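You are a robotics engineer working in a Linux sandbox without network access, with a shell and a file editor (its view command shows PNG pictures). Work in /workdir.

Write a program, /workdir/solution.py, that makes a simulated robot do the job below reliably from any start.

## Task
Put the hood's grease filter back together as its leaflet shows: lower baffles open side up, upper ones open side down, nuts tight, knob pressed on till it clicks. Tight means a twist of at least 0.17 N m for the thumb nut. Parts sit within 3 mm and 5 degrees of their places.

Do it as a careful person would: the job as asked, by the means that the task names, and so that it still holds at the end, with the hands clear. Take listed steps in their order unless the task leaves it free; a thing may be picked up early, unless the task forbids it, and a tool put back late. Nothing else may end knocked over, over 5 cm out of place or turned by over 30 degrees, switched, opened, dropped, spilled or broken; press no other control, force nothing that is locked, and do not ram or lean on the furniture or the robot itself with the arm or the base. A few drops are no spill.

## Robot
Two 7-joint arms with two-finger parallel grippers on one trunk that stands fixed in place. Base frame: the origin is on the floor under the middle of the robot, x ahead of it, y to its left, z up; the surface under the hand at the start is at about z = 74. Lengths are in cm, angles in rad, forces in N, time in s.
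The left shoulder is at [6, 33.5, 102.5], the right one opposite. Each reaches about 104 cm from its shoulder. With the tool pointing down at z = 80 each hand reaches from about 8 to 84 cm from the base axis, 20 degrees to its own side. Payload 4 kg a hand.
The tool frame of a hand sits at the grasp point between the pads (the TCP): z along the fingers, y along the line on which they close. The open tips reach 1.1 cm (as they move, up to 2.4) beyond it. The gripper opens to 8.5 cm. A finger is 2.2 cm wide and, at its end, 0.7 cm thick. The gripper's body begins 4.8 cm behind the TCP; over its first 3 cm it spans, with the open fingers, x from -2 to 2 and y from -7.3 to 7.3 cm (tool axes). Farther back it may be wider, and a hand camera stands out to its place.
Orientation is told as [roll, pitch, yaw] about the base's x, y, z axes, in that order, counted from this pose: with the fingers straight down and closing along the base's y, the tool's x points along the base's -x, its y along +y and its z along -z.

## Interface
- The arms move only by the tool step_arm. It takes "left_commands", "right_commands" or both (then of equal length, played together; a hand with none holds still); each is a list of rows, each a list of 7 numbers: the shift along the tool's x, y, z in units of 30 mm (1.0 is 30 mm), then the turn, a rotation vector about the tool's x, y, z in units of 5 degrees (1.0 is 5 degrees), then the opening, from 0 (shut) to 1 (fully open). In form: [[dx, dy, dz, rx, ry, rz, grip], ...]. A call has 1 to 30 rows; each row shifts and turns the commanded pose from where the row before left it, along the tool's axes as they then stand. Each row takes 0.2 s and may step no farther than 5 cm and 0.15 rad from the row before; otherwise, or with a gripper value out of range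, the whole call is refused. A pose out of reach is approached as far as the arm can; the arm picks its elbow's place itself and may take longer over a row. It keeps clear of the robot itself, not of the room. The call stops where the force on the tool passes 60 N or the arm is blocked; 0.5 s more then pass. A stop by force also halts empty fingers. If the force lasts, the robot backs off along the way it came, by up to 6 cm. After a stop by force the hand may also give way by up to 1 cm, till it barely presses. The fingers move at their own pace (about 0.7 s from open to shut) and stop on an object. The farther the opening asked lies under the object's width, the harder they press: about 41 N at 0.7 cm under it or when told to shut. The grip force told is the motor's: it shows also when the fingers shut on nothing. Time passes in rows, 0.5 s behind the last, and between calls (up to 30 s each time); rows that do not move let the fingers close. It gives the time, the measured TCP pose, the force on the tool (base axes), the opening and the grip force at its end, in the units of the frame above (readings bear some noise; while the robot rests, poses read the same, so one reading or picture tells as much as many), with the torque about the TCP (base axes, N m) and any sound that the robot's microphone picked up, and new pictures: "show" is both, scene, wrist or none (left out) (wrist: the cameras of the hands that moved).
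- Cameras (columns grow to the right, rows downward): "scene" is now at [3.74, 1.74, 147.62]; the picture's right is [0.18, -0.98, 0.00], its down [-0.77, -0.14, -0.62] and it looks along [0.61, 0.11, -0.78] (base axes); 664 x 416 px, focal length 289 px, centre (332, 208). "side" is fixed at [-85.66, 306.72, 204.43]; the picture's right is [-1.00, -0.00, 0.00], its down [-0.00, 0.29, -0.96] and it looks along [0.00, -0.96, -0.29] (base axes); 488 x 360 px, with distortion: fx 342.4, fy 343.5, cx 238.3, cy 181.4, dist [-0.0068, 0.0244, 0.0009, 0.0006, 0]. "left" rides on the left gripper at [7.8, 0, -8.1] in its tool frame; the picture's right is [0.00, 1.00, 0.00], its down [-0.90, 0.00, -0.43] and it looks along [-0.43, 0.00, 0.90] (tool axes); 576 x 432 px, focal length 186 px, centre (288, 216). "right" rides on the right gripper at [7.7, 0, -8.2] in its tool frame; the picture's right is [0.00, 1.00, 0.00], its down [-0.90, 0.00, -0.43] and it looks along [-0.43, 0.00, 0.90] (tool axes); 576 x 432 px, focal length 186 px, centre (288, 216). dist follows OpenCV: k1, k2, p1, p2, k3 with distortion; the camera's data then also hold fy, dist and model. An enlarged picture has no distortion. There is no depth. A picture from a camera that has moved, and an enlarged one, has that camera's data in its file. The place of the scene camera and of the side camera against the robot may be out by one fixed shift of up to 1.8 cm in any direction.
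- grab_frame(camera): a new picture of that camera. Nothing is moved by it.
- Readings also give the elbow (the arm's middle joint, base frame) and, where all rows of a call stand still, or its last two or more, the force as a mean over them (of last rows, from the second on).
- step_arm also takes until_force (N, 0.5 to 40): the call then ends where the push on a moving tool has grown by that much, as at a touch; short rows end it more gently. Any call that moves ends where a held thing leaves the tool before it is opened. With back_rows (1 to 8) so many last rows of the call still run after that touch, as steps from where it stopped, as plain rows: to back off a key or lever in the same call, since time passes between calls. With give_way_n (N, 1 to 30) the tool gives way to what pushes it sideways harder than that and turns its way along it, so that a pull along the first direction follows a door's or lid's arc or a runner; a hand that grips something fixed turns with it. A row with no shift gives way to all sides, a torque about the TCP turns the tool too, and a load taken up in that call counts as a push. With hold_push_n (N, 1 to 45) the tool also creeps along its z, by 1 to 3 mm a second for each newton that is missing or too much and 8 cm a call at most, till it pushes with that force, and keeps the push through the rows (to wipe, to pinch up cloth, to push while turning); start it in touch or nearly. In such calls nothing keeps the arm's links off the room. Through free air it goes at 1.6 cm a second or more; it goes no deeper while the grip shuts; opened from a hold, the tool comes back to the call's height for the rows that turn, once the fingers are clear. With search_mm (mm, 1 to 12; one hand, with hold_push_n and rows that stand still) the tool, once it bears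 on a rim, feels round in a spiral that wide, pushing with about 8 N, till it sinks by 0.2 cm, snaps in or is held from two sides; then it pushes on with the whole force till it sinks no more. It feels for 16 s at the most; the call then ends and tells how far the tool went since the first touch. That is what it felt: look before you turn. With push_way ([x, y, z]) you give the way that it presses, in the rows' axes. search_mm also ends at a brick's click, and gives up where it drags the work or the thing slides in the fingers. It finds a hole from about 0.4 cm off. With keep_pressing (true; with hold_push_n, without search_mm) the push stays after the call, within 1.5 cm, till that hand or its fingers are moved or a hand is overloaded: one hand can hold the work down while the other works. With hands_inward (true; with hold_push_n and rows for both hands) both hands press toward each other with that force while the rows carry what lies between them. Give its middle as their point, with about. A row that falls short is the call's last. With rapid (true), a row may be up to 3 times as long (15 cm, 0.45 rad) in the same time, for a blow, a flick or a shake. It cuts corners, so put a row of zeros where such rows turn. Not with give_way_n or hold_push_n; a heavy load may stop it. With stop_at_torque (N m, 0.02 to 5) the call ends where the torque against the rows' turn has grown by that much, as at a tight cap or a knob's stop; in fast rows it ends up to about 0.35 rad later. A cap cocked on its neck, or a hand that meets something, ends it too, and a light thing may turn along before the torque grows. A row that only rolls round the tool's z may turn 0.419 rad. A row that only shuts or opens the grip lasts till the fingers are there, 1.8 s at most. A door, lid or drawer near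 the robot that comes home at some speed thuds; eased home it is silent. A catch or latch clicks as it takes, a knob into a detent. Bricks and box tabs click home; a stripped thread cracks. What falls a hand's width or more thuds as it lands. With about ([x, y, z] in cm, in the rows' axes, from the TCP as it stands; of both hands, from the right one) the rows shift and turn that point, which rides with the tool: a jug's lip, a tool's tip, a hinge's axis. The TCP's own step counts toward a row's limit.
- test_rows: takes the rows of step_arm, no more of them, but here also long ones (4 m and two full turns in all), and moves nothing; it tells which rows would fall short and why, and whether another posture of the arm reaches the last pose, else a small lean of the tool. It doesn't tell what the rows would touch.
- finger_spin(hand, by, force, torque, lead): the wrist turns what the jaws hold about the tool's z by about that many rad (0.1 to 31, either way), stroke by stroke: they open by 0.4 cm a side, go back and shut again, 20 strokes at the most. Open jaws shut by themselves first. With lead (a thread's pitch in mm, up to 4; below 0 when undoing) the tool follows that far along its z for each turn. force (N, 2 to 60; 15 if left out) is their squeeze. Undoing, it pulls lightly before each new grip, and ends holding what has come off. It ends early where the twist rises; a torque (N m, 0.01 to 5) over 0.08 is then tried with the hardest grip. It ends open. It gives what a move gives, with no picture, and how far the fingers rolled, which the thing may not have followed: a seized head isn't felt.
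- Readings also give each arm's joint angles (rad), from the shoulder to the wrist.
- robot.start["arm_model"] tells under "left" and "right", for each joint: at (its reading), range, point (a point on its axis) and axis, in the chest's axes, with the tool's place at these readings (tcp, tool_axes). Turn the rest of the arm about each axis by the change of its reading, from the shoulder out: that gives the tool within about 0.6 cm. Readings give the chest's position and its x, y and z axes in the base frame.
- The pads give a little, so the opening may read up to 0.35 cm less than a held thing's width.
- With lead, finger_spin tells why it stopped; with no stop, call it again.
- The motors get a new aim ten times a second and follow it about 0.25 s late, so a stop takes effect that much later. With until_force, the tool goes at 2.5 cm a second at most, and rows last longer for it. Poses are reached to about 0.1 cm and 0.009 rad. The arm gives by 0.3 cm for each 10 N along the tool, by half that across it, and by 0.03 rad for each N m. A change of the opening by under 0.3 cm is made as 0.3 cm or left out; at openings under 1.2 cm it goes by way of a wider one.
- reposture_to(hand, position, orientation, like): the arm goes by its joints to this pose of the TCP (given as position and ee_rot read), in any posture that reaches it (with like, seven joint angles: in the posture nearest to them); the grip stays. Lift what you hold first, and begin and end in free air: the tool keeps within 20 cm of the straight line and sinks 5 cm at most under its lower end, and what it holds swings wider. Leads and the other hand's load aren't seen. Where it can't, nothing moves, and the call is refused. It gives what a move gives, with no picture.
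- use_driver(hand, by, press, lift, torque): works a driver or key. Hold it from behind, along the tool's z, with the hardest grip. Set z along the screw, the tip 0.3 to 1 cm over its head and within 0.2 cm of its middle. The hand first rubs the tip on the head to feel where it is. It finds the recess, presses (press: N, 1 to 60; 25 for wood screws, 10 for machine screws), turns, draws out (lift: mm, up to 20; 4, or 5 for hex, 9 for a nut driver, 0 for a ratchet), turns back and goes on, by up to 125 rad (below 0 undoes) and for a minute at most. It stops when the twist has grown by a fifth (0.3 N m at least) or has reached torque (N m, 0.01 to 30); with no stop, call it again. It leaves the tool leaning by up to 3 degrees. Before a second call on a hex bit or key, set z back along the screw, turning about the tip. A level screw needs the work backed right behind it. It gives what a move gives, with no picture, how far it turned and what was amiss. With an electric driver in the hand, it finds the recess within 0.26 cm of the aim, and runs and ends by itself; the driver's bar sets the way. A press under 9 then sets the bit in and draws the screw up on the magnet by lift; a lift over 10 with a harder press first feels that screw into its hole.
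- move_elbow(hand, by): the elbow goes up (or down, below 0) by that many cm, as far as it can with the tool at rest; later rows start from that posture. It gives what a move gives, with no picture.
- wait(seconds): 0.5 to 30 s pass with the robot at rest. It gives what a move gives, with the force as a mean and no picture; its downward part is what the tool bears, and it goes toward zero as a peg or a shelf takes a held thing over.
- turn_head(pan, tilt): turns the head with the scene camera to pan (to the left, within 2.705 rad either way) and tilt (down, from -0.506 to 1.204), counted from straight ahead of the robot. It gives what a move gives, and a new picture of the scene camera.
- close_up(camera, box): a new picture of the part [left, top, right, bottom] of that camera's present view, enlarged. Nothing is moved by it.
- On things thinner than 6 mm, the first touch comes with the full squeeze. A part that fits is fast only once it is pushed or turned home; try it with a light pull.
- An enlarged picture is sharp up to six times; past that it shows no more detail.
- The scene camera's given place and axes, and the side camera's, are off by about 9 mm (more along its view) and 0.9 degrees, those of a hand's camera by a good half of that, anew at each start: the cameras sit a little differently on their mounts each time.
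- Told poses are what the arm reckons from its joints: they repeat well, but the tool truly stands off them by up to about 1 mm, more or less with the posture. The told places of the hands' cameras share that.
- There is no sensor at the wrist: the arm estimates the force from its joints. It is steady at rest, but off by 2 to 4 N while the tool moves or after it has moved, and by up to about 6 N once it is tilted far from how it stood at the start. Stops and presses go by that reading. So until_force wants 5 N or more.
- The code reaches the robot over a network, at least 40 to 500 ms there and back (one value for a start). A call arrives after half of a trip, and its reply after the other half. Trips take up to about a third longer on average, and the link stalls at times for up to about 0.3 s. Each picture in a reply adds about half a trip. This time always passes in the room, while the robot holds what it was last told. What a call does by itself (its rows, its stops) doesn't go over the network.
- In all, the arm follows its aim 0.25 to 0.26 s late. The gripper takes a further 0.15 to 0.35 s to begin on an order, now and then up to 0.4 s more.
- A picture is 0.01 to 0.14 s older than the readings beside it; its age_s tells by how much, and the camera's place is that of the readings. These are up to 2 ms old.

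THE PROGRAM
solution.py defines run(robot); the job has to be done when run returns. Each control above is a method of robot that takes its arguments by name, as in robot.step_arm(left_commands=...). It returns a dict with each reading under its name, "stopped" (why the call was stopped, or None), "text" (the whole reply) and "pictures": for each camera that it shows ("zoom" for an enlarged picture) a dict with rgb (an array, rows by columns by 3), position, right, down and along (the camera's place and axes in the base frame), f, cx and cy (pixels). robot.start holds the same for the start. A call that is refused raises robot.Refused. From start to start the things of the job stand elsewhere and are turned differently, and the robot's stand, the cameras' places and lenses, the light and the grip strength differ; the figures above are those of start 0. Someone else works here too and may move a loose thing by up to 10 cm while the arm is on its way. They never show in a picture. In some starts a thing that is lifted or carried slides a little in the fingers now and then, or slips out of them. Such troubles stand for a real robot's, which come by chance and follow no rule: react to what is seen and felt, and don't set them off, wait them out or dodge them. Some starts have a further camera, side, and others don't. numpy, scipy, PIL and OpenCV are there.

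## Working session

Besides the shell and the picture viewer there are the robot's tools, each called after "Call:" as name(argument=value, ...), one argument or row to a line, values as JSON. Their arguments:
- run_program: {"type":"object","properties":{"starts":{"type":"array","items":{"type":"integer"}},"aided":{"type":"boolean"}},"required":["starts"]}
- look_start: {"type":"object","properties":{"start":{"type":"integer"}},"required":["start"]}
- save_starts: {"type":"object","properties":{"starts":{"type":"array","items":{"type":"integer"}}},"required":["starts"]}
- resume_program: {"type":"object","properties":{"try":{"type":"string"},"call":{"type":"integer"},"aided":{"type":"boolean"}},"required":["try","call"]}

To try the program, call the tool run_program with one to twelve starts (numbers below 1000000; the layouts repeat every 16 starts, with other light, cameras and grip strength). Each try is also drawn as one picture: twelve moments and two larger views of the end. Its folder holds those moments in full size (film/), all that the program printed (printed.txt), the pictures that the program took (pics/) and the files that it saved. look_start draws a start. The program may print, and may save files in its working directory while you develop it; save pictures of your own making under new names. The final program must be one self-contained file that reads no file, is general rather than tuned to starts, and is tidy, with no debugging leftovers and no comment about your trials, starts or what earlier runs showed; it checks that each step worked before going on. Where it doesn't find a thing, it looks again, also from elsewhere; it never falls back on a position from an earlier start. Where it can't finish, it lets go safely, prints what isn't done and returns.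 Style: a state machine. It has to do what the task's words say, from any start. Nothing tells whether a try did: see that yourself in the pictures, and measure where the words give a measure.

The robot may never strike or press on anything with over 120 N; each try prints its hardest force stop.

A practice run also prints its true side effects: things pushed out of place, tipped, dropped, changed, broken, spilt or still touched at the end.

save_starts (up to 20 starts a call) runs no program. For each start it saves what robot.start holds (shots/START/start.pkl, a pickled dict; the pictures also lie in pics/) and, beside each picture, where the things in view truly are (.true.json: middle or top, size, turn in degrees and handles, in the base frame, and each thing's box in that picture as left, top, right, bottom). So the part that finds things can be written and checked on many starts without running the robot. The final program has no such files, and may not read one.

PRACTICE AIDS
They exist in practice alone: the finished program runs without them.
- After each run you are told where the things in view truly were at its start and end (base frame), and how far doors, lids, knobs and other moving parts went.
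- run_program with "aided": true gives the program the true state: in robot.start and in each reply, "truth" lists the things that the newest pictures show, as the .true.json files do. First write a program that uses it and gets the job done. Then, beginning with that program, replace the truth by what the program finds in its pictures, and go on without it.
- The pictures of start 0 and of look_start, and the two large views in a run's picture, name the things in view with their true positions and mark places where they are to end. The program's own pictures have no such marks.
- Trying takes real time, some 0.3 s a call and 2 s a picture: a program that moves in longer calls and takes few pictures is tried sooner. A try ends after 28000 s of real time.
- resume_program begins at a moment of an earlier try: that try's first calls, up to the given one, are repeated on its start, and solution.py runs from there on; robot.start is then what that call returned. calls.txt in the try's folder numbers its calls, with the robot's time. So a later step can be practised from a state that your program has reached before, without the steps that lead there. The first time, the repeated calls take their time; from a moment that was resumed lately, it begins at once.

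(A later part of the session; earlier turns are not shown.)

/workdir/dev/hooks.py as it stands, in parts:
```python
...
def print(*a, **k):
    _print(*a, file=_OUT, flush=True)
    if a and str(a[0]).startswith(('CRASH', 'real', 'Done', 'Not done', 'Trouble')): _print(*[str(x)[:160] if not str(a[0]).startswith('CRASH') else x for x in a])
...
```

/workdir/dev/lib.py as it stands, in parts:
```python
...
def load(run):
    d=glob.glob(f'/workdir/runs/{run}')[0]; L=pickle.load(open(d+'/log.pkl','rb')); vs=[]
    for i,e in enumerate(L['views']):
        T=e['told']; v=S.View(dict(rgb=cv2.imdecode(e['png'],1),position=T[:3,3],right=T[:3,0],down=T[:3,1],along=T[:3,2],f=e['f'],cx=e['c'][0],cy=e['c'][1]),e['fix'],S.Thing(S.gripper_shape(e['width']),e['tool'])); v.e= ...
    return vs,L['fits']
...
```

View /workdir/start0/pics/000_scene.png

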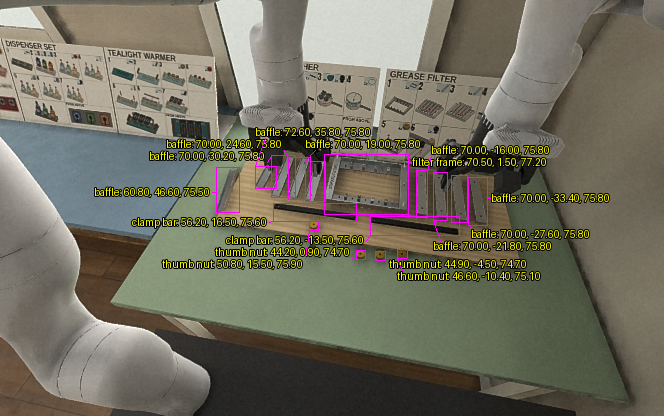

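```bash
cd /workdir && python3 - <<'E'
import json,glob,pickle,numpy as np
for s in range(16):
    seen=[]
    for f in sorted(glob.glob(f'shots/{s}/pics/*.true.json')):
        for t in json.load(open(f))['things']:
            k=(t['name'],tuple(t['centre']),t['yaw'],t['tilt'])
            if k not in seen: seen.append(k)
    F=[k for k in seen if k[0]=='filter frame'][0]
    out=[]
    for k in sorted(seen):
        if k is F: continue
        d=np.array(k[1])-[*F[1][:2],0]
        if k[0]=='baffle' and abs(d[0]+.5)<.75 and k[3] in(0,180) and abs(abs(k[2])-90)<1.5 and abs(d[2]-75.8)<.05: 
            out.append(f"b{d[1]:.0f}"); continue
        out.append(f"{k[0].split()[-1]}({d[0]:.1f},{d[1]:.1f},{d[2]:.1f},y{k[2]:.0f}{',t%d'%k[3] if k[3] else ''})")
    print(s,F[1][:2],F[2],' '.join(out))
E
ls runs; cat runs/009_start3/printed.txt | head -70
```

```text
0 (70.5, 1.5) -90.0 baffle(-9.7,45.1,75.5,y102,t17) b-35 b-29 b-23 b-18 b18 b23 b29 baffle(2.1,34.3,75.8,y-94) bar(-14.3,-15.0,75.6,y-90) bar(-14.3,15.0,75.6,y-90) nut(-26.3,-0.6,74.7,y177) nut(-25.6,-6.0,74.7,y25) nut(-23.9,-11.9,75.1,y62,t57) nut(-19.7,14.0,75.9,y-90)
1 (69.5, 1.1) -89.0 b40 b29 b34 b23 b18 b-18 b-29 b-23 b-35 bar(-14.4,14.8,75.6,y-89) bar(-14.1,-15.2,75.6,y-89) nut(-28.5,-0.7,74.7,y-8) nut(-26.7,14.3,74.7,y-55) nut(-20.7,-16.5,75.9,y39) nut(-19.6,-7.2,75.9,y-89)
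2 (70.5, 6.5) -90.0 b-35 b-29 b-23 b-18 b18 b23 b29 b34 baffle(2.2,46.6,74.6,y86) bar(-14.3,-15.0,75.6,y-90) bar(-14.3,15.0,75.6,y-90) nut(-29.5,8.7,74.7,y-16) nut(-25.3,-5.3,74.7,y-13) nut(-23.8,-18.9,75.2,y-95,t65) nut(-19.7,7.0,75.9,y-90)
3 (70.5, 1.5) -90.0 baffle(-9.9,43.2,75.8,y114) b-35 b-29 b-23 b-18 b18 b23 b29 b34 bar(-14.3,-15.0,75.6,y-90) bar(-14.3,15.0,75.6,y-90) nut(-27.7,-1.6,74.7,y74) nut(-26.9,-6.3,74.7,y-29) nut(-19.7,7.0,75.9,y-90) nut(-18.1,-17.4,75.9,y78)
4 (70.5, 6.5) -90.0 b-35 b-29 b-23 b-18 b18 b23 b34 baffle(-0.2,42.8,75.8,y71) baffle(1.9,29.8,75.8,y-89) bar(-14.3,-15.0,75.6,y-90) bar(-14.3,15.0,75.6,y-90) nut(-26.5,-0.4,74.7,y101) nut(-25.5,14.0,74.7,y-121) nut(-22.4,-11.5,75.9,y-46) nut(-19.7,14.0,75.9,y-90)
5 (70.5, 1.5) -90.0 b-35 b-29 b-23 b-18 b18 b23 b29 b34 baffle(-0.1,42.1,75.8,y77) bar(-14.3,-15.0,75.6,y-90) bar(-14.3,15.0,75.6,y-90) nut(-26.5,10.0,74.7,y-78) nut(-26.2,-3.8,74.7,y-4) nut(-19.7,7.0,75.9,y-90) nut(-19.3,-16.7,75.9,y56)
6 (70.8, 1.7) -90.0 b18 b23 b29 b34 b40 b-35 b-29 b-23 b-18 bar(-14.3,15.0,75.6,y-90) bar(-14.2,-15.0,75.6,y-90) nut(-29.2,7.1,74.7,y-138) nut(-26.2,15.2,74.7,y76) nut(-25.5,-7.9,74.7,y-89) nut(-12.8,-35.0,75.9,y110)
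7 (75.5, -3.5) -90.0 b-35 b-29 b-23 b-18 b18 b23 b29 b34 b40 bar(-14.3,15.0,75.6,y-90) bar(-13.3,-23.1,75.6,y95) nut(-29.3,1.9,74.7,y-155) nut(-28.6,-4.2,74.7,y153) nut(-26.8,8.6,74.7,y66) nut(-21.8,-19.8,75.9,y-85)
8 (74.5, -1.0) -89.0 b34 b29 b18 b23 b-18 b-23 b-29 b-35 baffle(2.0,44.6,75.6,y84,t26) bar(-14.6,14.8,75.6,y-89) bar(-3.4,-42.9,75.6,y-5) nut(-28.4,5.3,74.7,y-36) nut(-28.0,-0.6,74.7,y2) nut(-27.4,15.9,74.7,y58) nut(-24.2,-16.2,75.2,y94,t90)
9 (75.5, 6.5) -90.0 baffle(-6.6,43.7,75.8,y88) b-35 b-29 b-23 b-18 b18 b23 b29 b34 bar(-14.3,-15.0,75.6,y-90) bar(-14.3,15.0,75.6,y-90) nut(-29.6,6.3,74.7,y-97) nut(-29.2,-5.5,74.7,y31) nut(-28.3,12.3,74.7,y-54) nut(-23.7,-12.1,75.2,y-107,t72)
10 (75.2, 0.2) -89.0 baffle(-22.4,26.1,75.8,y-14) b34 b40 b29 b23 b-23 b-18 b-29 b-35 bar(-14.5,14.8,75.6,y-89) bar(-14.1,-15.2,75.6,y-89) nut(-26.8,9.0,74.7,y87) nut(-24.0,-12.3,75.2,y-89,t90) nut(-19.9,13.7,75.9,y-89) nut(-19.8,6.7,75.9,y-89)
11 (70.5, 1.5) -90.0 b-35 b-29 b-23 b-18 b18 b23 b29 b34 baffle(2.0,39.3,75.8,y-86) bar(-14.3,15.0,75.6,y-90) bar(-4.2,-41.5,75.6,y-9) nut(-27.6,15.3,74.7,y114) nut(-26.2,-6.1,74.7,y62) nut(-26.0,-0.9,74.7,y-136) nut(-19.7,-16.2,75.9,y-73)
12 (70.5, 1.5) -90.0 baffle(-1.0,45.5,75.4,y98,t17) b-35 b-29 b-23 b-18 b18 b23 b29 b34 bar(-14.3,-15.0,75.6,y-90) bar(-14.3,15.0,75.6,y-90) nut(-29.5,-7.6,74.7,y-12) nut(-27.6,-0.7,74.7,y108) nut(-26.2,7.2,74.7,y133) nut(-21.8,-11.5,75.9,y124)
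13 (70.7, 2.0) -90.0 b-35 b-29 b-23 b-18 b18 b23 b29 b34 b40 bar(-14.3,-14.9,75.6,y-90) bar(-14.2,15.1,75.6,y-90) nut(-29.2,-5.4,74.7,y121) nut(-27.7,4.5,74.7,y-17) nut(-27.7,14.7,74.7,y26) nut(-21.0,-12.9,75.9,y54)
14 (70.5, 1.5) -90.0 b-35 b-29 b-23 b-18 b18 b23 b29 b34 baffle(-0.5,44.9,75.6,y118,t11) bar(-14.3,-15.0,75.6,y-90) bar(-14.3,15.0,75.6,y-90) nut(-28.7,-4.7,74.7,y164) nut(-27.5,3.8,74.7,y45) nut(-26.7,9.1,74.7,y4) nut(-24.0,-14.6,75.1,y63,t54)
15 (70.5, 1.5) -90.0 b-35 b-29 b-23 b-18 b18 b23 b29 b34 b40 bar(-14.3,-15.0,75.6,y-90) bar(-14.3,15.0,75.6,y-90) nut(-28.8,11.2,74.7,y-64) nut(-25.0,3.0,74.7,y-177) nut(-24.2,-15.4,75.3,y94,t90) nut(-19.7,-7.0,75.9,y-90)
002_start3
003_start3
004_start3
005_start3
006_start3
007_start3
008_start3
009_start3
010_start0
010_start10
010_start11
010_start2
010_start4
010_start6
010_start7
010_start8
spin left at [61.51 13.26 81.45] err [-0.11  0.12 -0.12] [ 0.007  0.    -0.862] F [-0.1, 0.0, -0.5] T [0.04, -0.1, -0.03] w 3.8 0.0 t 115.8 None
      | fingers rolled: 13.439
      | strokes: 5
[0.014, 0.993, -0.7, 1.251, 0.653, 1.114, 2.786]
spin left at [61.39 13.25 81.36] err [-0.12 -0.01 -0.09] [-0.01   0.008 -0.005] F [-0.5, -0.2, -0.8] T [-0.19, -0.14, 0.07] w 3.8 0.1 t 175.6 None
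      | fingers rolled: 12.566
      | strokes: 5
[-0.014, 1.014, -0.759, 1.25, 0.695, 1.134, 2.77]
spin left at [61.53 13.26 81.3 ] err [ 0.14  0.01 -0.06] [-0.004  0.016  3.019] F [0.6, -1.7, -0.7] T [0.22, 0.12, 0.14] w 3.76 0.0 t 227.7 the twist at the wrist rose to the torque asked for
      | fingers rolled: 6.964
      | strokes: 5
      | stopped: the twist at the wrist rose to the torque asked for
[0.305, 0.883, -0.061, 1.262, 0.052, 0.997, 0.164]
go left at [61.52 13.23 87.32] err [-0.01 -0.03  0.02] [-0.001 -0.002  0.   ] F [-0.2, -1.5, -1.7] T [0.31, -0.07, 0.09] w 3.76 0.0 t 228.9 None
go left at [55.04 24.98 92.46] err [ 0.04 -0.03  0.06] [-0.003 -0.005  0.   ] F [1.0, -0.4, -0.7] T [-0.1, 0.22, -0.01] w 3.76 0.0 t 230.6 None
go right at [41.56 12.25 85.4 ] err [0.   0.05 0.  ] [-0.003  0.002 -0.002] F [0.7, 1.4, 0.1] T [0.01, -0.08, -0.2] w 3.97 0.1 t 233.4 None
go right at [41.59 12.17 77.59] err [ 0.03 -0.03 -0.01] [ 0.002  0.002 -0.001] F [-0.2, -0.6, -0.9] T [0.09, 0.04, -0.11] w 3.97 0.1 t 237.2 None
go right at [41.59 12.18 77.61] err [ 0.03 -0.02  0.01] [ 0.002 -0.    -0.001] F [-0.1, -0.5, -0.8] T [0.09, 0.06, -0.11] w 2.29 21.8 t 238.6 None
go right at [41.56 12.15 85.4 ] err [ 0.   -0.05  0.  ] [ 0.002  0.002 -0.001] F [0.2, -1.3, 0.9] T [0.25, 0.03, -0.09] w 2.29 22.7 t 239.9 None
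go right at [70.38 -9.93 85.41] err [-0.02  0.07  0.01] [ 0.005  0.003 -0.   ] F [0.1, 1.7, -0.8] T [-0.15, -0.04, -0.21] w 2.29 22.4 t 242.5 None
go right at [ 70.38 -10.03  82.3 ] err [-0.02 -0.03 -0.1 ] [ 0.002  0.002 -0.001] F [0.4, 1.4, -1.5] T [-0.23, 0.03, -0.1] w 2.29 21.9 t 243.5 None
go right at [70.37 -9.98 81.16] err [-0.03  0.02  0.56] [ 0.002  0.002 -0.001] F [0.6, 0.1, 1.2] T [-0.05, 0.11, -0.06] w 2.29 22.5 t 246.7 stopped in row 12 (right hand): the force on the tool changed by as much as was asked; the commanded pose now lies on the row's line, as far along as the tool got
      | stopped in row 12 (right hand): the force on the tool changed by as much as was asked; the commanded pose now lies on the row's line, as far along as the tool got
search right at [ 70.25 -10.03  81.04] err [-0.12 -0.05 -0.12] [-0.005 -0.001  0.015] F [-3.6, -5.1, 6.4] T [-0.05, -0.1, -0.18] w 2.25 22.0 t 264.1 None
      | the right tool went since the first touch: [-0.13, -0.06, -0.11]
push right at [70.37 -9.67 79.79] err [ 0.12  0.36 -1.25] [ 0.007 -0.008 -0.017] F [-9.4, -2.9, 29.3] T [-0.48, 0.26, -0.17] w 2.25 21.1 t 266.9 None
      | heard: snap
go right at [70.36 -9.67 79.77] err [-0.01  0.   -0.02] [0. 0. 0.] F [0.3, 1.9, 0.2] T [-0.35, 0.01, -0.19] w 3.53 0.0 t 269.2 None
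go right at [ 70.35 -10.09  84.16] err [-0.13  0.02 -2.24] [-0.002  0.009  0.   ] F [-0.3, 2.1, -0.1] T [-0.25, -0.02, -0.09] w 3.53 0.0 t 270.2 None
```

```bash
cd /workdir && ls runs/010_start0 runs/010_start2; tail -32 runs/010_start0/trace.txt | cut -c1-200; tail -22 runs/010_start2/trace.txt | cut -c1-150; cat runs/007_start3/printed.txt | cut -c1-220 | head -60
```

```text
runs/010_start0:
calls.txt
film
film.png
log.pkl
pics
printed.txt
solution.py

runs/010_start2:
calls.txt
film
film.png
log.pkl
pics
printed.txt
solution.py
go right at [ 44.98 -28.   100.04] err [-0.02  0.    0.04] [-0.004  0.004 -0.   ] F [2.0, 1.0, 1.4] T [-0.08, 0.23, -0.19] w 8.53 0.0 t 8.2 None
go left at [56.23 17.24 86.28] err [ 0.03  0.03 -0.01] [ 0.003  0.004 -0.001] F [0.1, -0.6, -0.6] T [0.14, 0.06, 0.1] w 3.44 0.1 t 11.6 None
go left at [56.19 17.23 77.9 ] err [-0.01  0.02 -0.04] [ 0.003  0.002 -0.004] F [0.7, 0.7, -0.5] T [-0.25, 0.23, -0.05] w 3.44 0.1 t 15.8 None
go left at [56.18 17.23 77.92] err [-0.02  0.02 -0.02] [ 0.003  0.002 -0.004] F [0.8, 0.5, 0.2] T [-0.08, 0.24, -0.06] w 1.81 19.4 t 17.2 None
go left at [56.17 17.19 83.35] err [-0.03 -0.02  0.06] [ 0.003  0.002 -0.004] F [0.2, 0.3, -1.3] T [0.01, 0.07, 0.13] w 0.88 0.0 t 18.6 stopped in row 2 (left hand): the held thing left the tool; the commanded pose is no
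      | stopped in row 2 (left hand): the held thing left the tool; the commanded pose is now the measured one
go left at [61.64  2.19 83.25] err [ 0.03 -0.01 -0.04] [ 0.006  0.002 -0.001] F [0.7, 0.6, -0.3] T [-0.02, 0.08, -0.08] w 0.88 0.1 t 20.1 None
go left at [61.65  2.19 82.27] err [ 0.04 -0.01 -0.02] [ 0.001 -0.     0.   ] F [0.2, 0.2, 0.7] T [0.05, 0.08, -0.08] w 0.88 0.0 t 20.9 None
go left at [61.67  2.2  80.02] err [ 0.06 -0.    0.03] [ 0.001 -0.002  0.001] F [1.2, 0.0, -0.1] T [-0.01, -0.11, -0.01] w 0.84 0.1 t 23.3 None
go left at [61.62  2.17 80.01] err [ 0.01 -0.03  0.02] [ 0.001 -0.     0.   ] F [0.1, -0.2, 0.2] T [-0.04, 0.0, -0.02] w 2.65 0.2 t 24.8 None
go left at [61.61  2.2  86.23] err [ 0.   -0.   -0.06] [ 0.002 -0.002  0.001] F [0.0, -0.6, -0.1] T [0.11, 0.01, 0.03] w 2.65 0.0 t 25.8 None
go left at [50.76  8.55 84.41] err [0.   0.02 0.01] [-0.    -0.002 -0.   ] F [0.1, -0.9, 0.4] T [-0.04, -0.03, 0.31] w 4.03 0.3 t 29.4 None
go left at [50.77  8.54 77.97] err [0.01 0.01 0.02] [-0.    -0.002 -0.   ] F [-0.3, -1.6, 0.3] T [0.16, 0.05, 0.27] w 4.03 0.1 t 32.6 None
go left at [50.77  8.54 77.96] err [0.01 0.01 0.01] [-0.    -0.002 -0.   ] F [-0.2, -1.6, 0.2] T [0.18, 0.03, 0.28] w 2.48 21.8 t 34.1 None
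go left at [50.74  8.5  83.4 ] err [-0.02 -0.03  0.  ] [ 0.002 -0.    -0.   ] F [-0.1, -0.3, -1.1] T [0.22, -0.14, 0.14] w 2.48 22.0 t 35.3 None
go left at [61.61 13.08 83.42] err [ 0.01 -0.02  0.02] [ 0.002 -0.002 -0.   ] F [-1.0, -0.1, -0.5] T [-0.08, -0.04, 0.08] w 2.48 22.2 t 36.7 None
go left at [61.62 13.13 82.35] err [ 0.02  0.03 -0.05] [ 0.002 -0.002 -0.   ] F [-0.7, -0.9, 0.0] T [-0.03, 0.17, 0.09] w 2.48 22.0 t 37.5 None
go left at [61.63 13.1  81.97] err [0.03 0.   0.77] [-0.    -0.002 -0.   ] F [-0.9, -0.5, 0.1] T [-0.05, 0.02, 0.04] w 2.48 22.0 t 39.9 stopped in row 8 (left hand): the force on the tool changed by as much as was asked;
      | stopped in row 8 (left hand): the force on the tool changed by as much as was asked; the commanded pose now lies on the row's line, as far along as the tool got
spin left at [61.61 13.3  81.63] err [-0.02  0.2  -0.34] [-0.003  0.005 -0.528] F [-0.2, -0.1, -0.2] T [-0.05, -0.24, 0.09] w 0.0 19.0 t 63.5 the grip shut on nothing
      | fingers rolled: 3.665
      | strokes: 2
      | stopped: the grip shut on nothing
dict_keys(['stopped', 'text', 'clock', 'left_position', 'left_ee_rot', 'left_contact_force', 'left_mean force', 'left_wrist_torque', 'left_gripper_width', 'left_grip_force', 'left_joint angles', 'left_elbow', 'right_posi
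spin left at [61.61 13.3  81.63] err [0. 0. 0.] [0. 0. 0.] F [-0.1, -0.2, -0.2] T [-0.1, -0.26, 0.07] w 0.0 18.9 t 65.8 the jaws are shut, and hold nothing
      | fingers rolled: 0.0
      | strokes: 0
      | stopped: the jaws are shut, and hold nothing
dict_keys(['stopped', 'text', 'clock', 'left_position', 'left_ee_rot', 'left_contact_force', 'left_mean force', 'left_wrist_torque', 'left_gripper_width', 'left_grip_force', 'left_joint angles', 'left_elbow', 'right_posi
spin left at [61.61 13.3  81.63] err [0. 0. 0.] [0. 0. 0.] F [-0.2, -0.2, -0.3] T [-0.04, -0.27, 0.07] w 0.0 18.5 t 68.2 the jaws are shut, and hold nothing
      | fingers rolled: 0.0
      | strokes: 0
      | stopped: the jaws are shut, and hold nothing
dict_keys(['stopped', 'text', 'clock', 'left_position', 'left_ee_rot', 'left_contact_force', 'left_mean force', 'left_wrist_torque', 'left_gripper_width', 'left_grip_force', 'left_joint angles', 'left_elbow', 'right_posi
go left at [61.62 13.37 87.66] err [0.01 0.07 0.03] [ 0.001 -0.003 -0.   ] F [-0.9, 0.3, -0.5] T [-0.21, -0.04, -0.04] w 0.0 18.5 t 69.4 None
go left at [54.94 25.08 92.45] err [-0.06  0.08  0.05] [-0.    -0.005 -0.002] F [0.3, -0.6, -0.5] T [0.04, -0.07, 0.15] w 0.0 18.3 t 71.0 None
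go right at [41.55 12.01 85.4 ] err [-0.01 -0.19  0.  ] [-0.002  0.004  0.002] F [-0.1, 1.1, -1.0] T [-0.18, -0.01, -0.23] w 3.99 0.1 t 74.8 None
go right at [41.47 12.05 77.49] err [-0.09 -0.15 -0.11] [-0.002  0.004  0.002] F [1.4, 0.5, 0.0] T [0.01, 0.13, -0.2] w 3.99 0.0 t 79.3 None
go right at [41.48 12.05 77.49] err [-0.08 -0.15 -0.11] [-0.002  0.004  0.002] F [1.3, 0.5, 0.1] T [0.01, 0.13, -0.19] w 2.29 21.7 t 80.8 None
go right at [41.4  12.06 85.34] err [-0.16 -0.14 -0.06] [-0.004  0.003  0.004] F [1.6, -0.7, -0.6] T [0.12, 0.17, -0.11] w 2.29 21.2 t 82.0 None
go right at [ 70.48 -10.13  85.45] err [-0.02 -0.03  0.05] [-0.005 -0.     0.006] F [0.8, 1.9, -0.9] T [-0.25, -0.07, -0.19] w 2.29 21.5 t 85.8 None
go right at [ 70.49 -10.11  82.59] err [-0.01 -0.01  0.19] [-0.004 -0.003  0.006] F [0.4, -0.2, -0.5] T [0.1, -0.08, -0.36] w 2.29 21.0 t 86.7 None
go right at [ 70.45 -10.18  81.92] err [-0.05 -0.08  1.32] [-0.005  0.002  0.005] F [-0.3, 0.3, 1.0] T [0.04, 0.01, -0.3] w 2.29 21.2 t 89.0 stopped in row 7 (right hand): the force on the tool changed by as much as was 
      | stopped in row 7 (right hand): the force on the tool changed by as much as was asked; the commanded pose now lies on the row's line, as far along as the tool got
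go right at [ 71.03 -10.15  81.56] err [ 0.53 -0.06  1.36] [ 0.003 -0.019 -0.001] F [2.4, -1.8, 15.1] T [-0.12, -0.14, -0.35] w 2.25 21.2 t 93.4 None
go right at [ 71.08 -10.13  81.52] err [ 0.58 -0.04  1.32] [ 0.001 -0.018 -0.001] F [-0.6, 1.1, -1.2] T [-0.11, -0.11, -0.35] w 3.53 0.1 t 95.3 None
go right at [70.35 -9.98 86.32] err [-0.15  0.11 -0.08] [-0.002 -0.002 -0.001] F [-2.2, 2.0, -0.9] T [-0.2, -0.37, -0.09] w 3.53 0.2 t 96.3 Nonetail: cannot open 'runs/010_start0/trace.txt' for reading: No such file or directory
tail: cannot open 'runs/010_start2/trace.txt' for reading: No such file or directory
```

```bash
cd /workdir && tail -24 runs/010_start0/printed.txt | cut -c1-170; tail -20 runs/010_start2/printed.txt | cut -c1-130; head -20 runs/010_start0/calls.txt
```

```text
  [41] t=83.3 r step_a n=11  p=[43.36, -20.5, 103.34] r=[-0.004, 0.051, 3.136] F=[-0.7, 0.6, 0.8] w=8.53 g=0.2 ey=-33.19 j7=-0.422 
  [43] t=86.2 r step_a n=11  p=[45.39, 1.53, 103.36] r=[-0.004, 0.051, 3.136] F=[0.1, 0.6, 0.7] w=8.53 g=0.0 ey=-23.3 j7=-0.908 
  [45] test every row is in reach
  [46] test every row is in reach
  [47] test every row is in reach
  [48] test right hand would fall short: row 8, 9, 10, 11, 12, 13 (row 8: joint 4 at its end (1 is at the shoulder); short by 3.4 cm and 0.0 rad; no clear posture reaches
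  [49] t=88.2 r step_a n=5  p=[45.49, 1.53, 103.35] r=[-0.004, 0.051, 3.136] F=[0.0, 0.7, 1.4] w=8.53 g=0.0 ey=-23.29 j7=-0.906 
[ 45.372   1.601 103.397]
  [50] t=89.7 r step_a n=5  p=[45.49, 1.53, 103.35] r=[-0.004, 0.051, 3.136] F=[-0.1, 0.7, 1.4] w=8.53 g=0.0 ey=-23.31 j7=-0.906 
[ 45.397   1.616 103.397]
  [51] t=91.3 r step_a n=5  p=[45.49, 1.53, 103.35] r=[-0.004, 0.051, 3.136] F=[-0.1, 0.7, 1.3] w=8.53 g=0.1 ey=-23.31 j7=-0.906 
[ 45.422   1.631 103.397]
  [52] t=92.8 r step_a n=5  p=[45.49, 1.53, 103.35] r=[-0.004, 0.051, 3.136] F=[0.0, 0.5, 1.4] w=8.53 g=0.0 ey=-23.31 j7=-0.906 
[ 45.447   1.646 103.397]
  [53] t=94.4 r step_a n=5  p=[45.49, 1.53, 103.35] r=[-0.004, 0.051, 3.136] F=[-0.1, 0.7, 1.3] w=8.53 g=0.1 ey=-23.31 j7=-0.906 
[ 45.472   1.661 103.397]
  [54] t=96.0 r step_a n=5  p=[45.57, 1.53, 103.34] r=[-0.004, 0.051, 3.136] F=[0.2, -0.1, 1.0] w=8.53 g=0.0 ey=-23.22 j7=-0.904 
[ 45.497   1.676 103.397]
  [55] t=97.5 r step_a n=5  p=[45.57, 1.53, 103.34] r=[-0.004, 0.051, 3.136] F=[0.3, -0.2, 1.0] w=8.53 g=0.0 ey=-23.22 j7=-0.904 
[ 45.522   1.691 103.397]
  [56] t=99.1 r step_a n=5  p=[45.57, 1.54, 103.34] r=[-0.004, 0.051, 3.136] F=[0.2, 0.0, 1.0] w=8.53 g=0.1 ey=-23.22 j7=-0.904 
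[ 45.547   1.706 103.397]
  [57] t=102.2 r step_a n=12  p=[34.93, -37.14, 106.33] r=[-0.003, 0.004, 3.135] F=[-0.1, 0.1, 1.2] w=8.53 g=0.1 ey=-33.21 j7=0.15 
real time 89 cpu 7
  [47] test every row is in reach
  [48] test right hand would fall short: row 7, 8, 9, 10, 11, 12, 13 (row 7: joint 4 at its end (1 is at the shoulder); short by 0
  [49] t=88.5 r step_a n=5  p=[45.72, 6.29, 103.27] r=[0.002, 0.052, -3.141] F=[-0.1, 1.1, 1.8] w=8.51 g=0.0 ey=-18.41 j7=-0.894 
[ 45.546   6.405 103.397]
  [50] t=90.0 r step_a n=5  p=[45.72, 6.29, 103.28] r=[0.002, 0.052, -3.141] F=[-0.2, 1.0, 1.6] w=8.51 g=0.0 ey=-18.41 j7=-0.894 
[ 45.571   6.42  103.397]
  [51] t=91.6 r step_a n=5  p=[45.72, 6.29, 103.27] r=[0.002, 0.052, -3.141] F=[0.0, 1.0, 1.7] w=8.51 g=0.1 ey=-18.41 j7=-0.894 
[ 45.596   6.435 103.397]
  [52] t=93.2 r step_a n=5  p=[45.72, 6.29, 103.27] r=[0.002, 0.052, -3.141] F=[-0.1, 1.1, 1.6] w=8.51 g=0.0 ey=-18.41 j7=-0.894 
[ 45.621   6.45  103.397]
  [53] t=94.7 r step_a n=5  p=[45.76, 6.32, 103.3] r=[0.002, 0.052, -3.141] F=[-0.3, 1.1, -1.0] w=8.51 g=0.2 ey=-18.3 j7=-0.892 
[ 45.646   6.465 103.397]
  [54] t=96.3 r step_a n=5  p=[45.76, 6.32, 103.3] r=[0.002, 0.052, -3.141] F=[-0.5, 0.9, -0.9] w=8.51 g=0.1 ey=-18.3 j7=-0.892 
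[ 45.671   6.48  103.397]
  [55] t=97.9 r step_a n=5  p=[45.76, 6.32, 103.31] r=[0.002, 0.052, -3.141] F=[-0.4, 1.1, -1.0] w=8.51 g=0.0 ey=-18.3 j7=-0.892 
[ 45.696   6.495 103.397]
  [56] t=99.4 r step_a n=5  p=[45.85, 6.32, 103.3] r=[0.002, 0.052, -3.141] F=[-1.4, 0.5, -0.4] w=8.51 g=0.0 ey=-18.31 j7=-0.89 
[ 45.721   6.51  103.397]
  [57] t=102.7 r step_a n=13  p=[35.04, -37.2, 106.38] r=[-0.003, 0.002, 3.14] F=[-0.1, 2.6, 1.7] w=8.51 g=0.1 ey=-33.49 j7=0.148 
real time 92 cpu 7
1 1.4 s move_elbow
2 2.7 s move_elbow
3 6.1 s step_arm
4 9.2 s step_arm
5 12.0 s step_arm
6 14.8 s step_arm
7 17.8 s step_arm
8 17.8 s grab_frame
9 20.8 s step_arm
10 20.9 s close_up
11 23.6 s step_arm
12 25.9 s step_arm
13 26.0 s close_up
14 29.6 s step_arm
15 33.0 s step_arm
16 33.1 s close_up
17 35.5 s step_arm
18 37.9 s step_arm
19 38.0 s close_up
20 43.1 s step_arm
```

```bash
cd /workdir && sed -n '/^def run/,$p' runs/008_start3/solution.py | cut -c1-200 | head -60; cut -c1-230 runs/008_start3/printed.txt | head -40; grep -h "j7=" runs/010_start0/printed.txt | sed 's/F=.*ey=/ey=/' | head -24
```

```text
def run(robot):
    b=Bot(robot); L='left'; Rr='right'; pi=np.pi
    for h in ('right','left'): b.last=robot.move_elbow(hand=h,by=15)
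    b.go(Rr,[45,-28,100],ori(pi/2))
    b.tip(L,[56.2,16.5,84],ori(-pi/2,0.3),w=3.4)
    b.tip(L,[56.2,16.5,75.55],step=1.5,until_force=8)
    b.grip(L,0.0); b.snap(L)
    b.tip(L,[56.2,16.5,81],step=1); b.tip(L,[61.6,1.5,81],step=2); b.tip(L,[61.6,1.5,80]); b.snap(L)
    b.tip(L,[61.6,1.5,77.7],step=0.3,until_force=6); b.snap(L)
    b.grip(L,2.6); b.tip(L,[61.6,1.5,84]); b.snap(L)
    b.tip(L,[50.76,8.53,82],ori(0),w=4)
    b.tip(L,[50.76,8.53,75.55],step=1.5,until_force=8)
    b.grip(L,1.5); b.snap(L,[216,200,360,308])
    b.tip(L,[50.76,8.53,81]); b.tip(L,[61.6,13.1,81],ori(2.2)); b.tip(L,[61.6,13.1,80]); b.snap(L,[216,200,360,308])
    b.tip(L,[61.6,13.1,78.8],step=0.15,until_force=6); b.snap(L,[216,200,360,308])
    print(b.last['left_joint angles'])
    for i in range(7):
        b.last=robot.step_arm(left_commands=[[0,0,0,0,0,1.6,b.g[L]]]*5,hold_push_n=5); b.show(L,'roll'); b.sync(L)
    b.snap(L,[216,200,360,308])
    p=b.cmd[L][0]
    b.go(L,p+[0,0,0.5],step=0.1,until_force=5)
    b.snap(L,[216,200,360,308])
go right at [ 44.93 -28.02 100.06] err [-0.07 -0.02  0.06] [-0.003  0.002 -0.003] F [1.8, 1.0, 1.5] T [-0.08, 0.2, -0.19] w 8.53 0.1 t 8.2 None
go left at [56.2  17.27 86.28] err [ 0.    0.06 -0.01] [ 0.003  0.002 -0.002] F [0.0, -0.5, -0.4] T [0.14, 0.02, 0.13] w 3.44 0.1 t 11.6 None
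go left at [56.22 17.33 77.78] err [ 0.02  0.12 -0.06] [ 0.003 -0.    -0.002] F [0.9, 0.5, -1.0] T [-0.19, 0.21, -0.09] w 3.44 0.1 t 15.7 None
go left at [56.23 17.17 77.83] err [ 0.03 -0.04 -0.01] [ 0.003 -0.    -0.002] F [0.9, 0.1, 0.0] T [-0.26, 0.32, -0.06] w 1.81 22.6 t 16.9 None
go left at [56.19 17.26 83.31] err [-0.01  0.05  0.02] [ 0.003 -0.    -0.004] F [1.0, -0.3, -1.8] T [0.17, 0.19, -0.11] w 1.81 22.8 t 18.9 None
go left at [61.5   2.22 83.22] err [-0.1   0.01 -0.07] [-0.002  0.    -0.004] F [0.6, 0.1, -2.2] T [-0.11, 0.18, -0.04] w 1.81 23.0 t 21.4 None
go left at [61.58  2.25 82.29] err [-0.02  0.04 -0.  ] [-0.002 -0.002 -0.001] F [-0.1, -0.3, -2.1] T [0.03, 0.02, 0.08] w 1.81 22.8 t 22.2 None
go left at [61.57  2.27 80.07] err [-0.03  0.06  0.08] [ 0.002 -0.    -0.002] F [0.8, -0.9, 0.1] T [-0.02, -0.02, 0.08] w 1.81 22.6 t 24.6 None
go left at [61.6   2.2  79.98] err [ 0.   -0.01 -0.01] [ 0.002 -0.    -0.002] F [-0.1, -0.7, -0.2] T [-0.14, -0.01, 0.11] w 2.65 0.1 t 26.1 None
go left at [61.54  2.22 86.3 ] err [-0.06  0.01  0.01] [ 0.002 -0.002 -0.001] F [1.3, -0.6, -0.8] T [0.07, 0.36, 0.13] w 2.65 0.2 t 27.1 None
go left at [50.61  8.57 84.45] err [-0.15  0.04  0.05] [-0.002 -0.     0.002] F [0.2, -0.4, -0.3] T [0.11, 0.16, 0.22] w 4.03 0.0 t 30.7 None
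go left at [50.73  8.54 77.98] err [-0.03  0.01  0.03] [0. 0. 0.] F [-0.6, -0.7, 0.4] T [0.21, 0.06, 0.31] w 4.03 0.1 t 33.9 None
go left at [50.71  8.55 77.93] err [-0.05  0.02 -0.02] [0. 0. 0.] F [-0.7, -0.6, 0.3] T [0.2, 0.08, 0.3] w 2.48 19.7 t 35.4 None
go left at [50.7   8.56 83.47] err [-0.06  0.03  0.07] [0. 0. 0.] F [-1.1, -0.3, -0.9] T [-0.07, -0.03, 0.08] w 2.48 19.9 t 36.6 None
go left at [61.54 13.12 83.38] err [-0.06  0.02 -0.02] [-0.003  0.    -0.004] F [-0.5, -0.3, -0.7] T [-0.08, -0.02, -0.07] w 2.48 19.9 t 41.1 None
go left at [61.55 13.13 82.39] err [-0.05  0.03 -0.01] [-0.005  0.001 -0.006] F [0.2, -0.1, -0.4] T [-0.07, 0.01, 0.13] w 2.48 20.0 t 42.0 None
go left at [61.59 13.08 81.69] err [-0.01 -0.02  0.49] [-0.004 -0.    -0.006] F [-0.2, -0.2, -0.3] T [0.02, -0.24, 0.09] w 2.48 19.4 t 44.3 stopped in row 8 (left hand): the force on the tool changed by as much as was asked; the c
      | stopped in row 8 (left hand): the force on the tool changed by as much as was asked; the commanded pose now lies on the row's line, as far along as the tool got
[0.836, 1.114, 1.138, 1.279, -0.997, 1.335, -1.922]
roll left at [61.56 13.07 81.68] err [-0.03 -0.01 -0.01] [ 0.001 -0.001 -0.689] F [-1.2, 0.7, 4.3] T [-0.14, 0.24, 0.14] w 2.48 19.6 t 46.2 None
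roll left at [61.53 13.07 81.66] err [-0.03  0.   -0.02] [ 0.001 -0.002 -0.702] F [-2.6, 0.5, 5.1] T [-0.05, 0.02, 0.09] w 2.48 19.7 t 47.9 None
roll left at [61.51 13.1  81.64] err [-0.02  0.03 -0.02] [ 0.001 -0.002 -0.698] F [-2.0, 0.4, 4.6] T [0.04, 0.14, 0.1] w 2.48 20.0 t 49.5 None
roll left at [61.51 13.14 81.62] err [ 0.    0.04 -0.02] [-0.    -0.001 -0.701] F [-3.3, -0.8, 5.3] T [0.26, -0.2, 0.09] w 2.48 19.9 t 51.2 None
roll left at [61.55 13.15 81.61] err [ 0.04  0.01 -0.01] [ 0.005  0.001 -0.692] F [-2.8, 1.4, 3.6] T [0.1, 0.03, -0.02] w 2.48 19.7 t 52.9 None
roll left at [61.59 13.14 81.59] err [ 0.04 -0.01 -0.02] [ 0.002  0.004 -0.699] F [-0.8, 0.5, 3.7] T [0.05, -0.13, 0.14] w 2.48 19.3 t 54.6 None
roll left at [61.6  13.13 81.57] err [ 0.01 -0.01 -0.02] [ 0.001 -0.004 -0.702] F [-1.1, 0.2, 5.4] T [0.04, -0.03, -0.02] w 2.48 20.3 t 56.3 None
go left at [61.47 13.1  81.59] err [-0.13 -0.03 -0.48] [-0.002  0.004  0.002] F [-0.8, -1.1, -3.6] T [0.05, -0.19, -0.08] w 2.48 19.6 t 58.1 None
  [1] t=1.4 l move_e n=0 {'by': 15} p=[42.92, 16.47, 106.53] r=[0.0, 0.0, 0.0] ey=33.91 j7=2.564 left hand out of reach, approached as far as the arm can: row 1
  [2] t=2.7 r move_e n=0 {'by': 15} p=[42.67, -17.07, 107.12] r=[0.0, 0.0, 0.002] ey=-33.62 j7=2.604 right hand out of reach, approached as far as the arm can: row 1
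  [3] t=6.1 r step_a n=14  p=[38.67, -27.44, 106.74] r=[0.002, 0.0, -1.632] ey=-33.8 j7=1.325 
  [4] t=9.2 r step_a n=13  p=[34.96, -37.08, 106.32] r=[0.0, 0.0, 3.138] ey=-33.2 j7=0.143 
  [5] t=12.0 l step_a n=11  p=[50.73, 13.23, 105.34] r=[-0.085, -0.033, 1.196] ey=30.11 j7=1.386 
  [6] t=14.8 l step_a n=11  p=[58.41, 10.05, 104.14] r=[-0.129, 0.131, 2.377] ey=24.89 j7=0.257 
  [7] t=17.8 l step_a n=11  p=[63.38, 7.92, 103.37] r=[-0.002, 0.252, 3.136] ey=21.29 j7=-0.443 
  [9] t=20.8 l step_a n=9  p=[59.87, 1.23, 88.76] r=[-0.002, 0.396, 3.138] ey=14.79 j7=-0.744 
  [11] t=23.6 l step_a n=10  p=[62.7, -0.93, 90.52] r=[0.075, 0.148, -2.274] ey=11.29 j7=-1.363 
  [12] t=25.9 l step_a n=9  p=[64.12, -1.92, 91.35] r=[-0.003, 0.103, -1.845] ey=10.42 j7=-1.784 
  [14] t=29.6 l step_a n=15  p=[66.57, 5.41, 90.51] r=[0.114, 0.094, 2.882] ey=21.52 j7=-0.087 
  [15] t=33.0 l step_a n=14  p=[68.24, 10.24, 89.84] r=[-0.003, 0.302, 1.836] ey=30.69 j7=1.038 
  [17] t=35.5 l step_a n=9  p=[66.81, 4.4, 91.16] r=[0.075, 0.073, 2.681] ey=20.4 j7=0.068 
  [18] t=37.9 l step_a n=9  p=[66.0, 1.24, 91.93] r=[0.0, 0.0, 3.138] ey=15.7 j7=-0.454 
  [20] t=43.1 l step_a n=13  p=[63.91, 29.47, 103.42] r=[-0.002, 0.246, 3.142] ey=30.9 j7=-0.03 
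  [22] t=46.0 l step_a n=11  p=[43.4, 23.57, 103.43] r=[0.0, 0.052, -3.141] ey=31.39 j7=-0.25 
  [24] t=48.8 l step_a n=11  p=[45.33, 1.51, 103.47] r=[0.0, 0.052, -3.141] ey=22.19 j7=-0.723 
  [26] t=51.9 l step_a n=11  p=[35.07, 37.12, 106.5] r=[0.0, 0.002, 3.14] ey=33.69 j7=0.136 
  [27] t=54.5 r step_a n=10  p=[51.61, -11.26, 94.56] r=[-0.002, 0.262, 3.14] ey=-27.7 j7=-0.763 
  [28] t=56.8 r step_a n=9  p=[59.86, 1.52, 88.69] r=[-0.002, 0.401, 3.138] ey=-17.09 j7=-1.018 
  [30] t=59.7 r step_a n=10  p=[61.9, 2.87, 90.45] r=[-0.075, 0.147, 2.267] ey=-14.1 j7=-1.555 
  [31] t=62.0 r step_a n=9  p=[62.85, 3.46, 91.26] r=[0.002, 0.098, 1.845] ey=-11.9 j7=-1.895 
  [33] t=65.7 r step_a n=15  p=[65.94, -3.08, 90.36] r=[-0.115, 0.091, -2.889] ey=-24.3 j7=-0.284 
  [34] t=69.1 r step_a n=14  p=[68.01, -7.46, 89.71] r=[0.004, 0.299, -1.843] ey=-33.28 j7=0.798 
```

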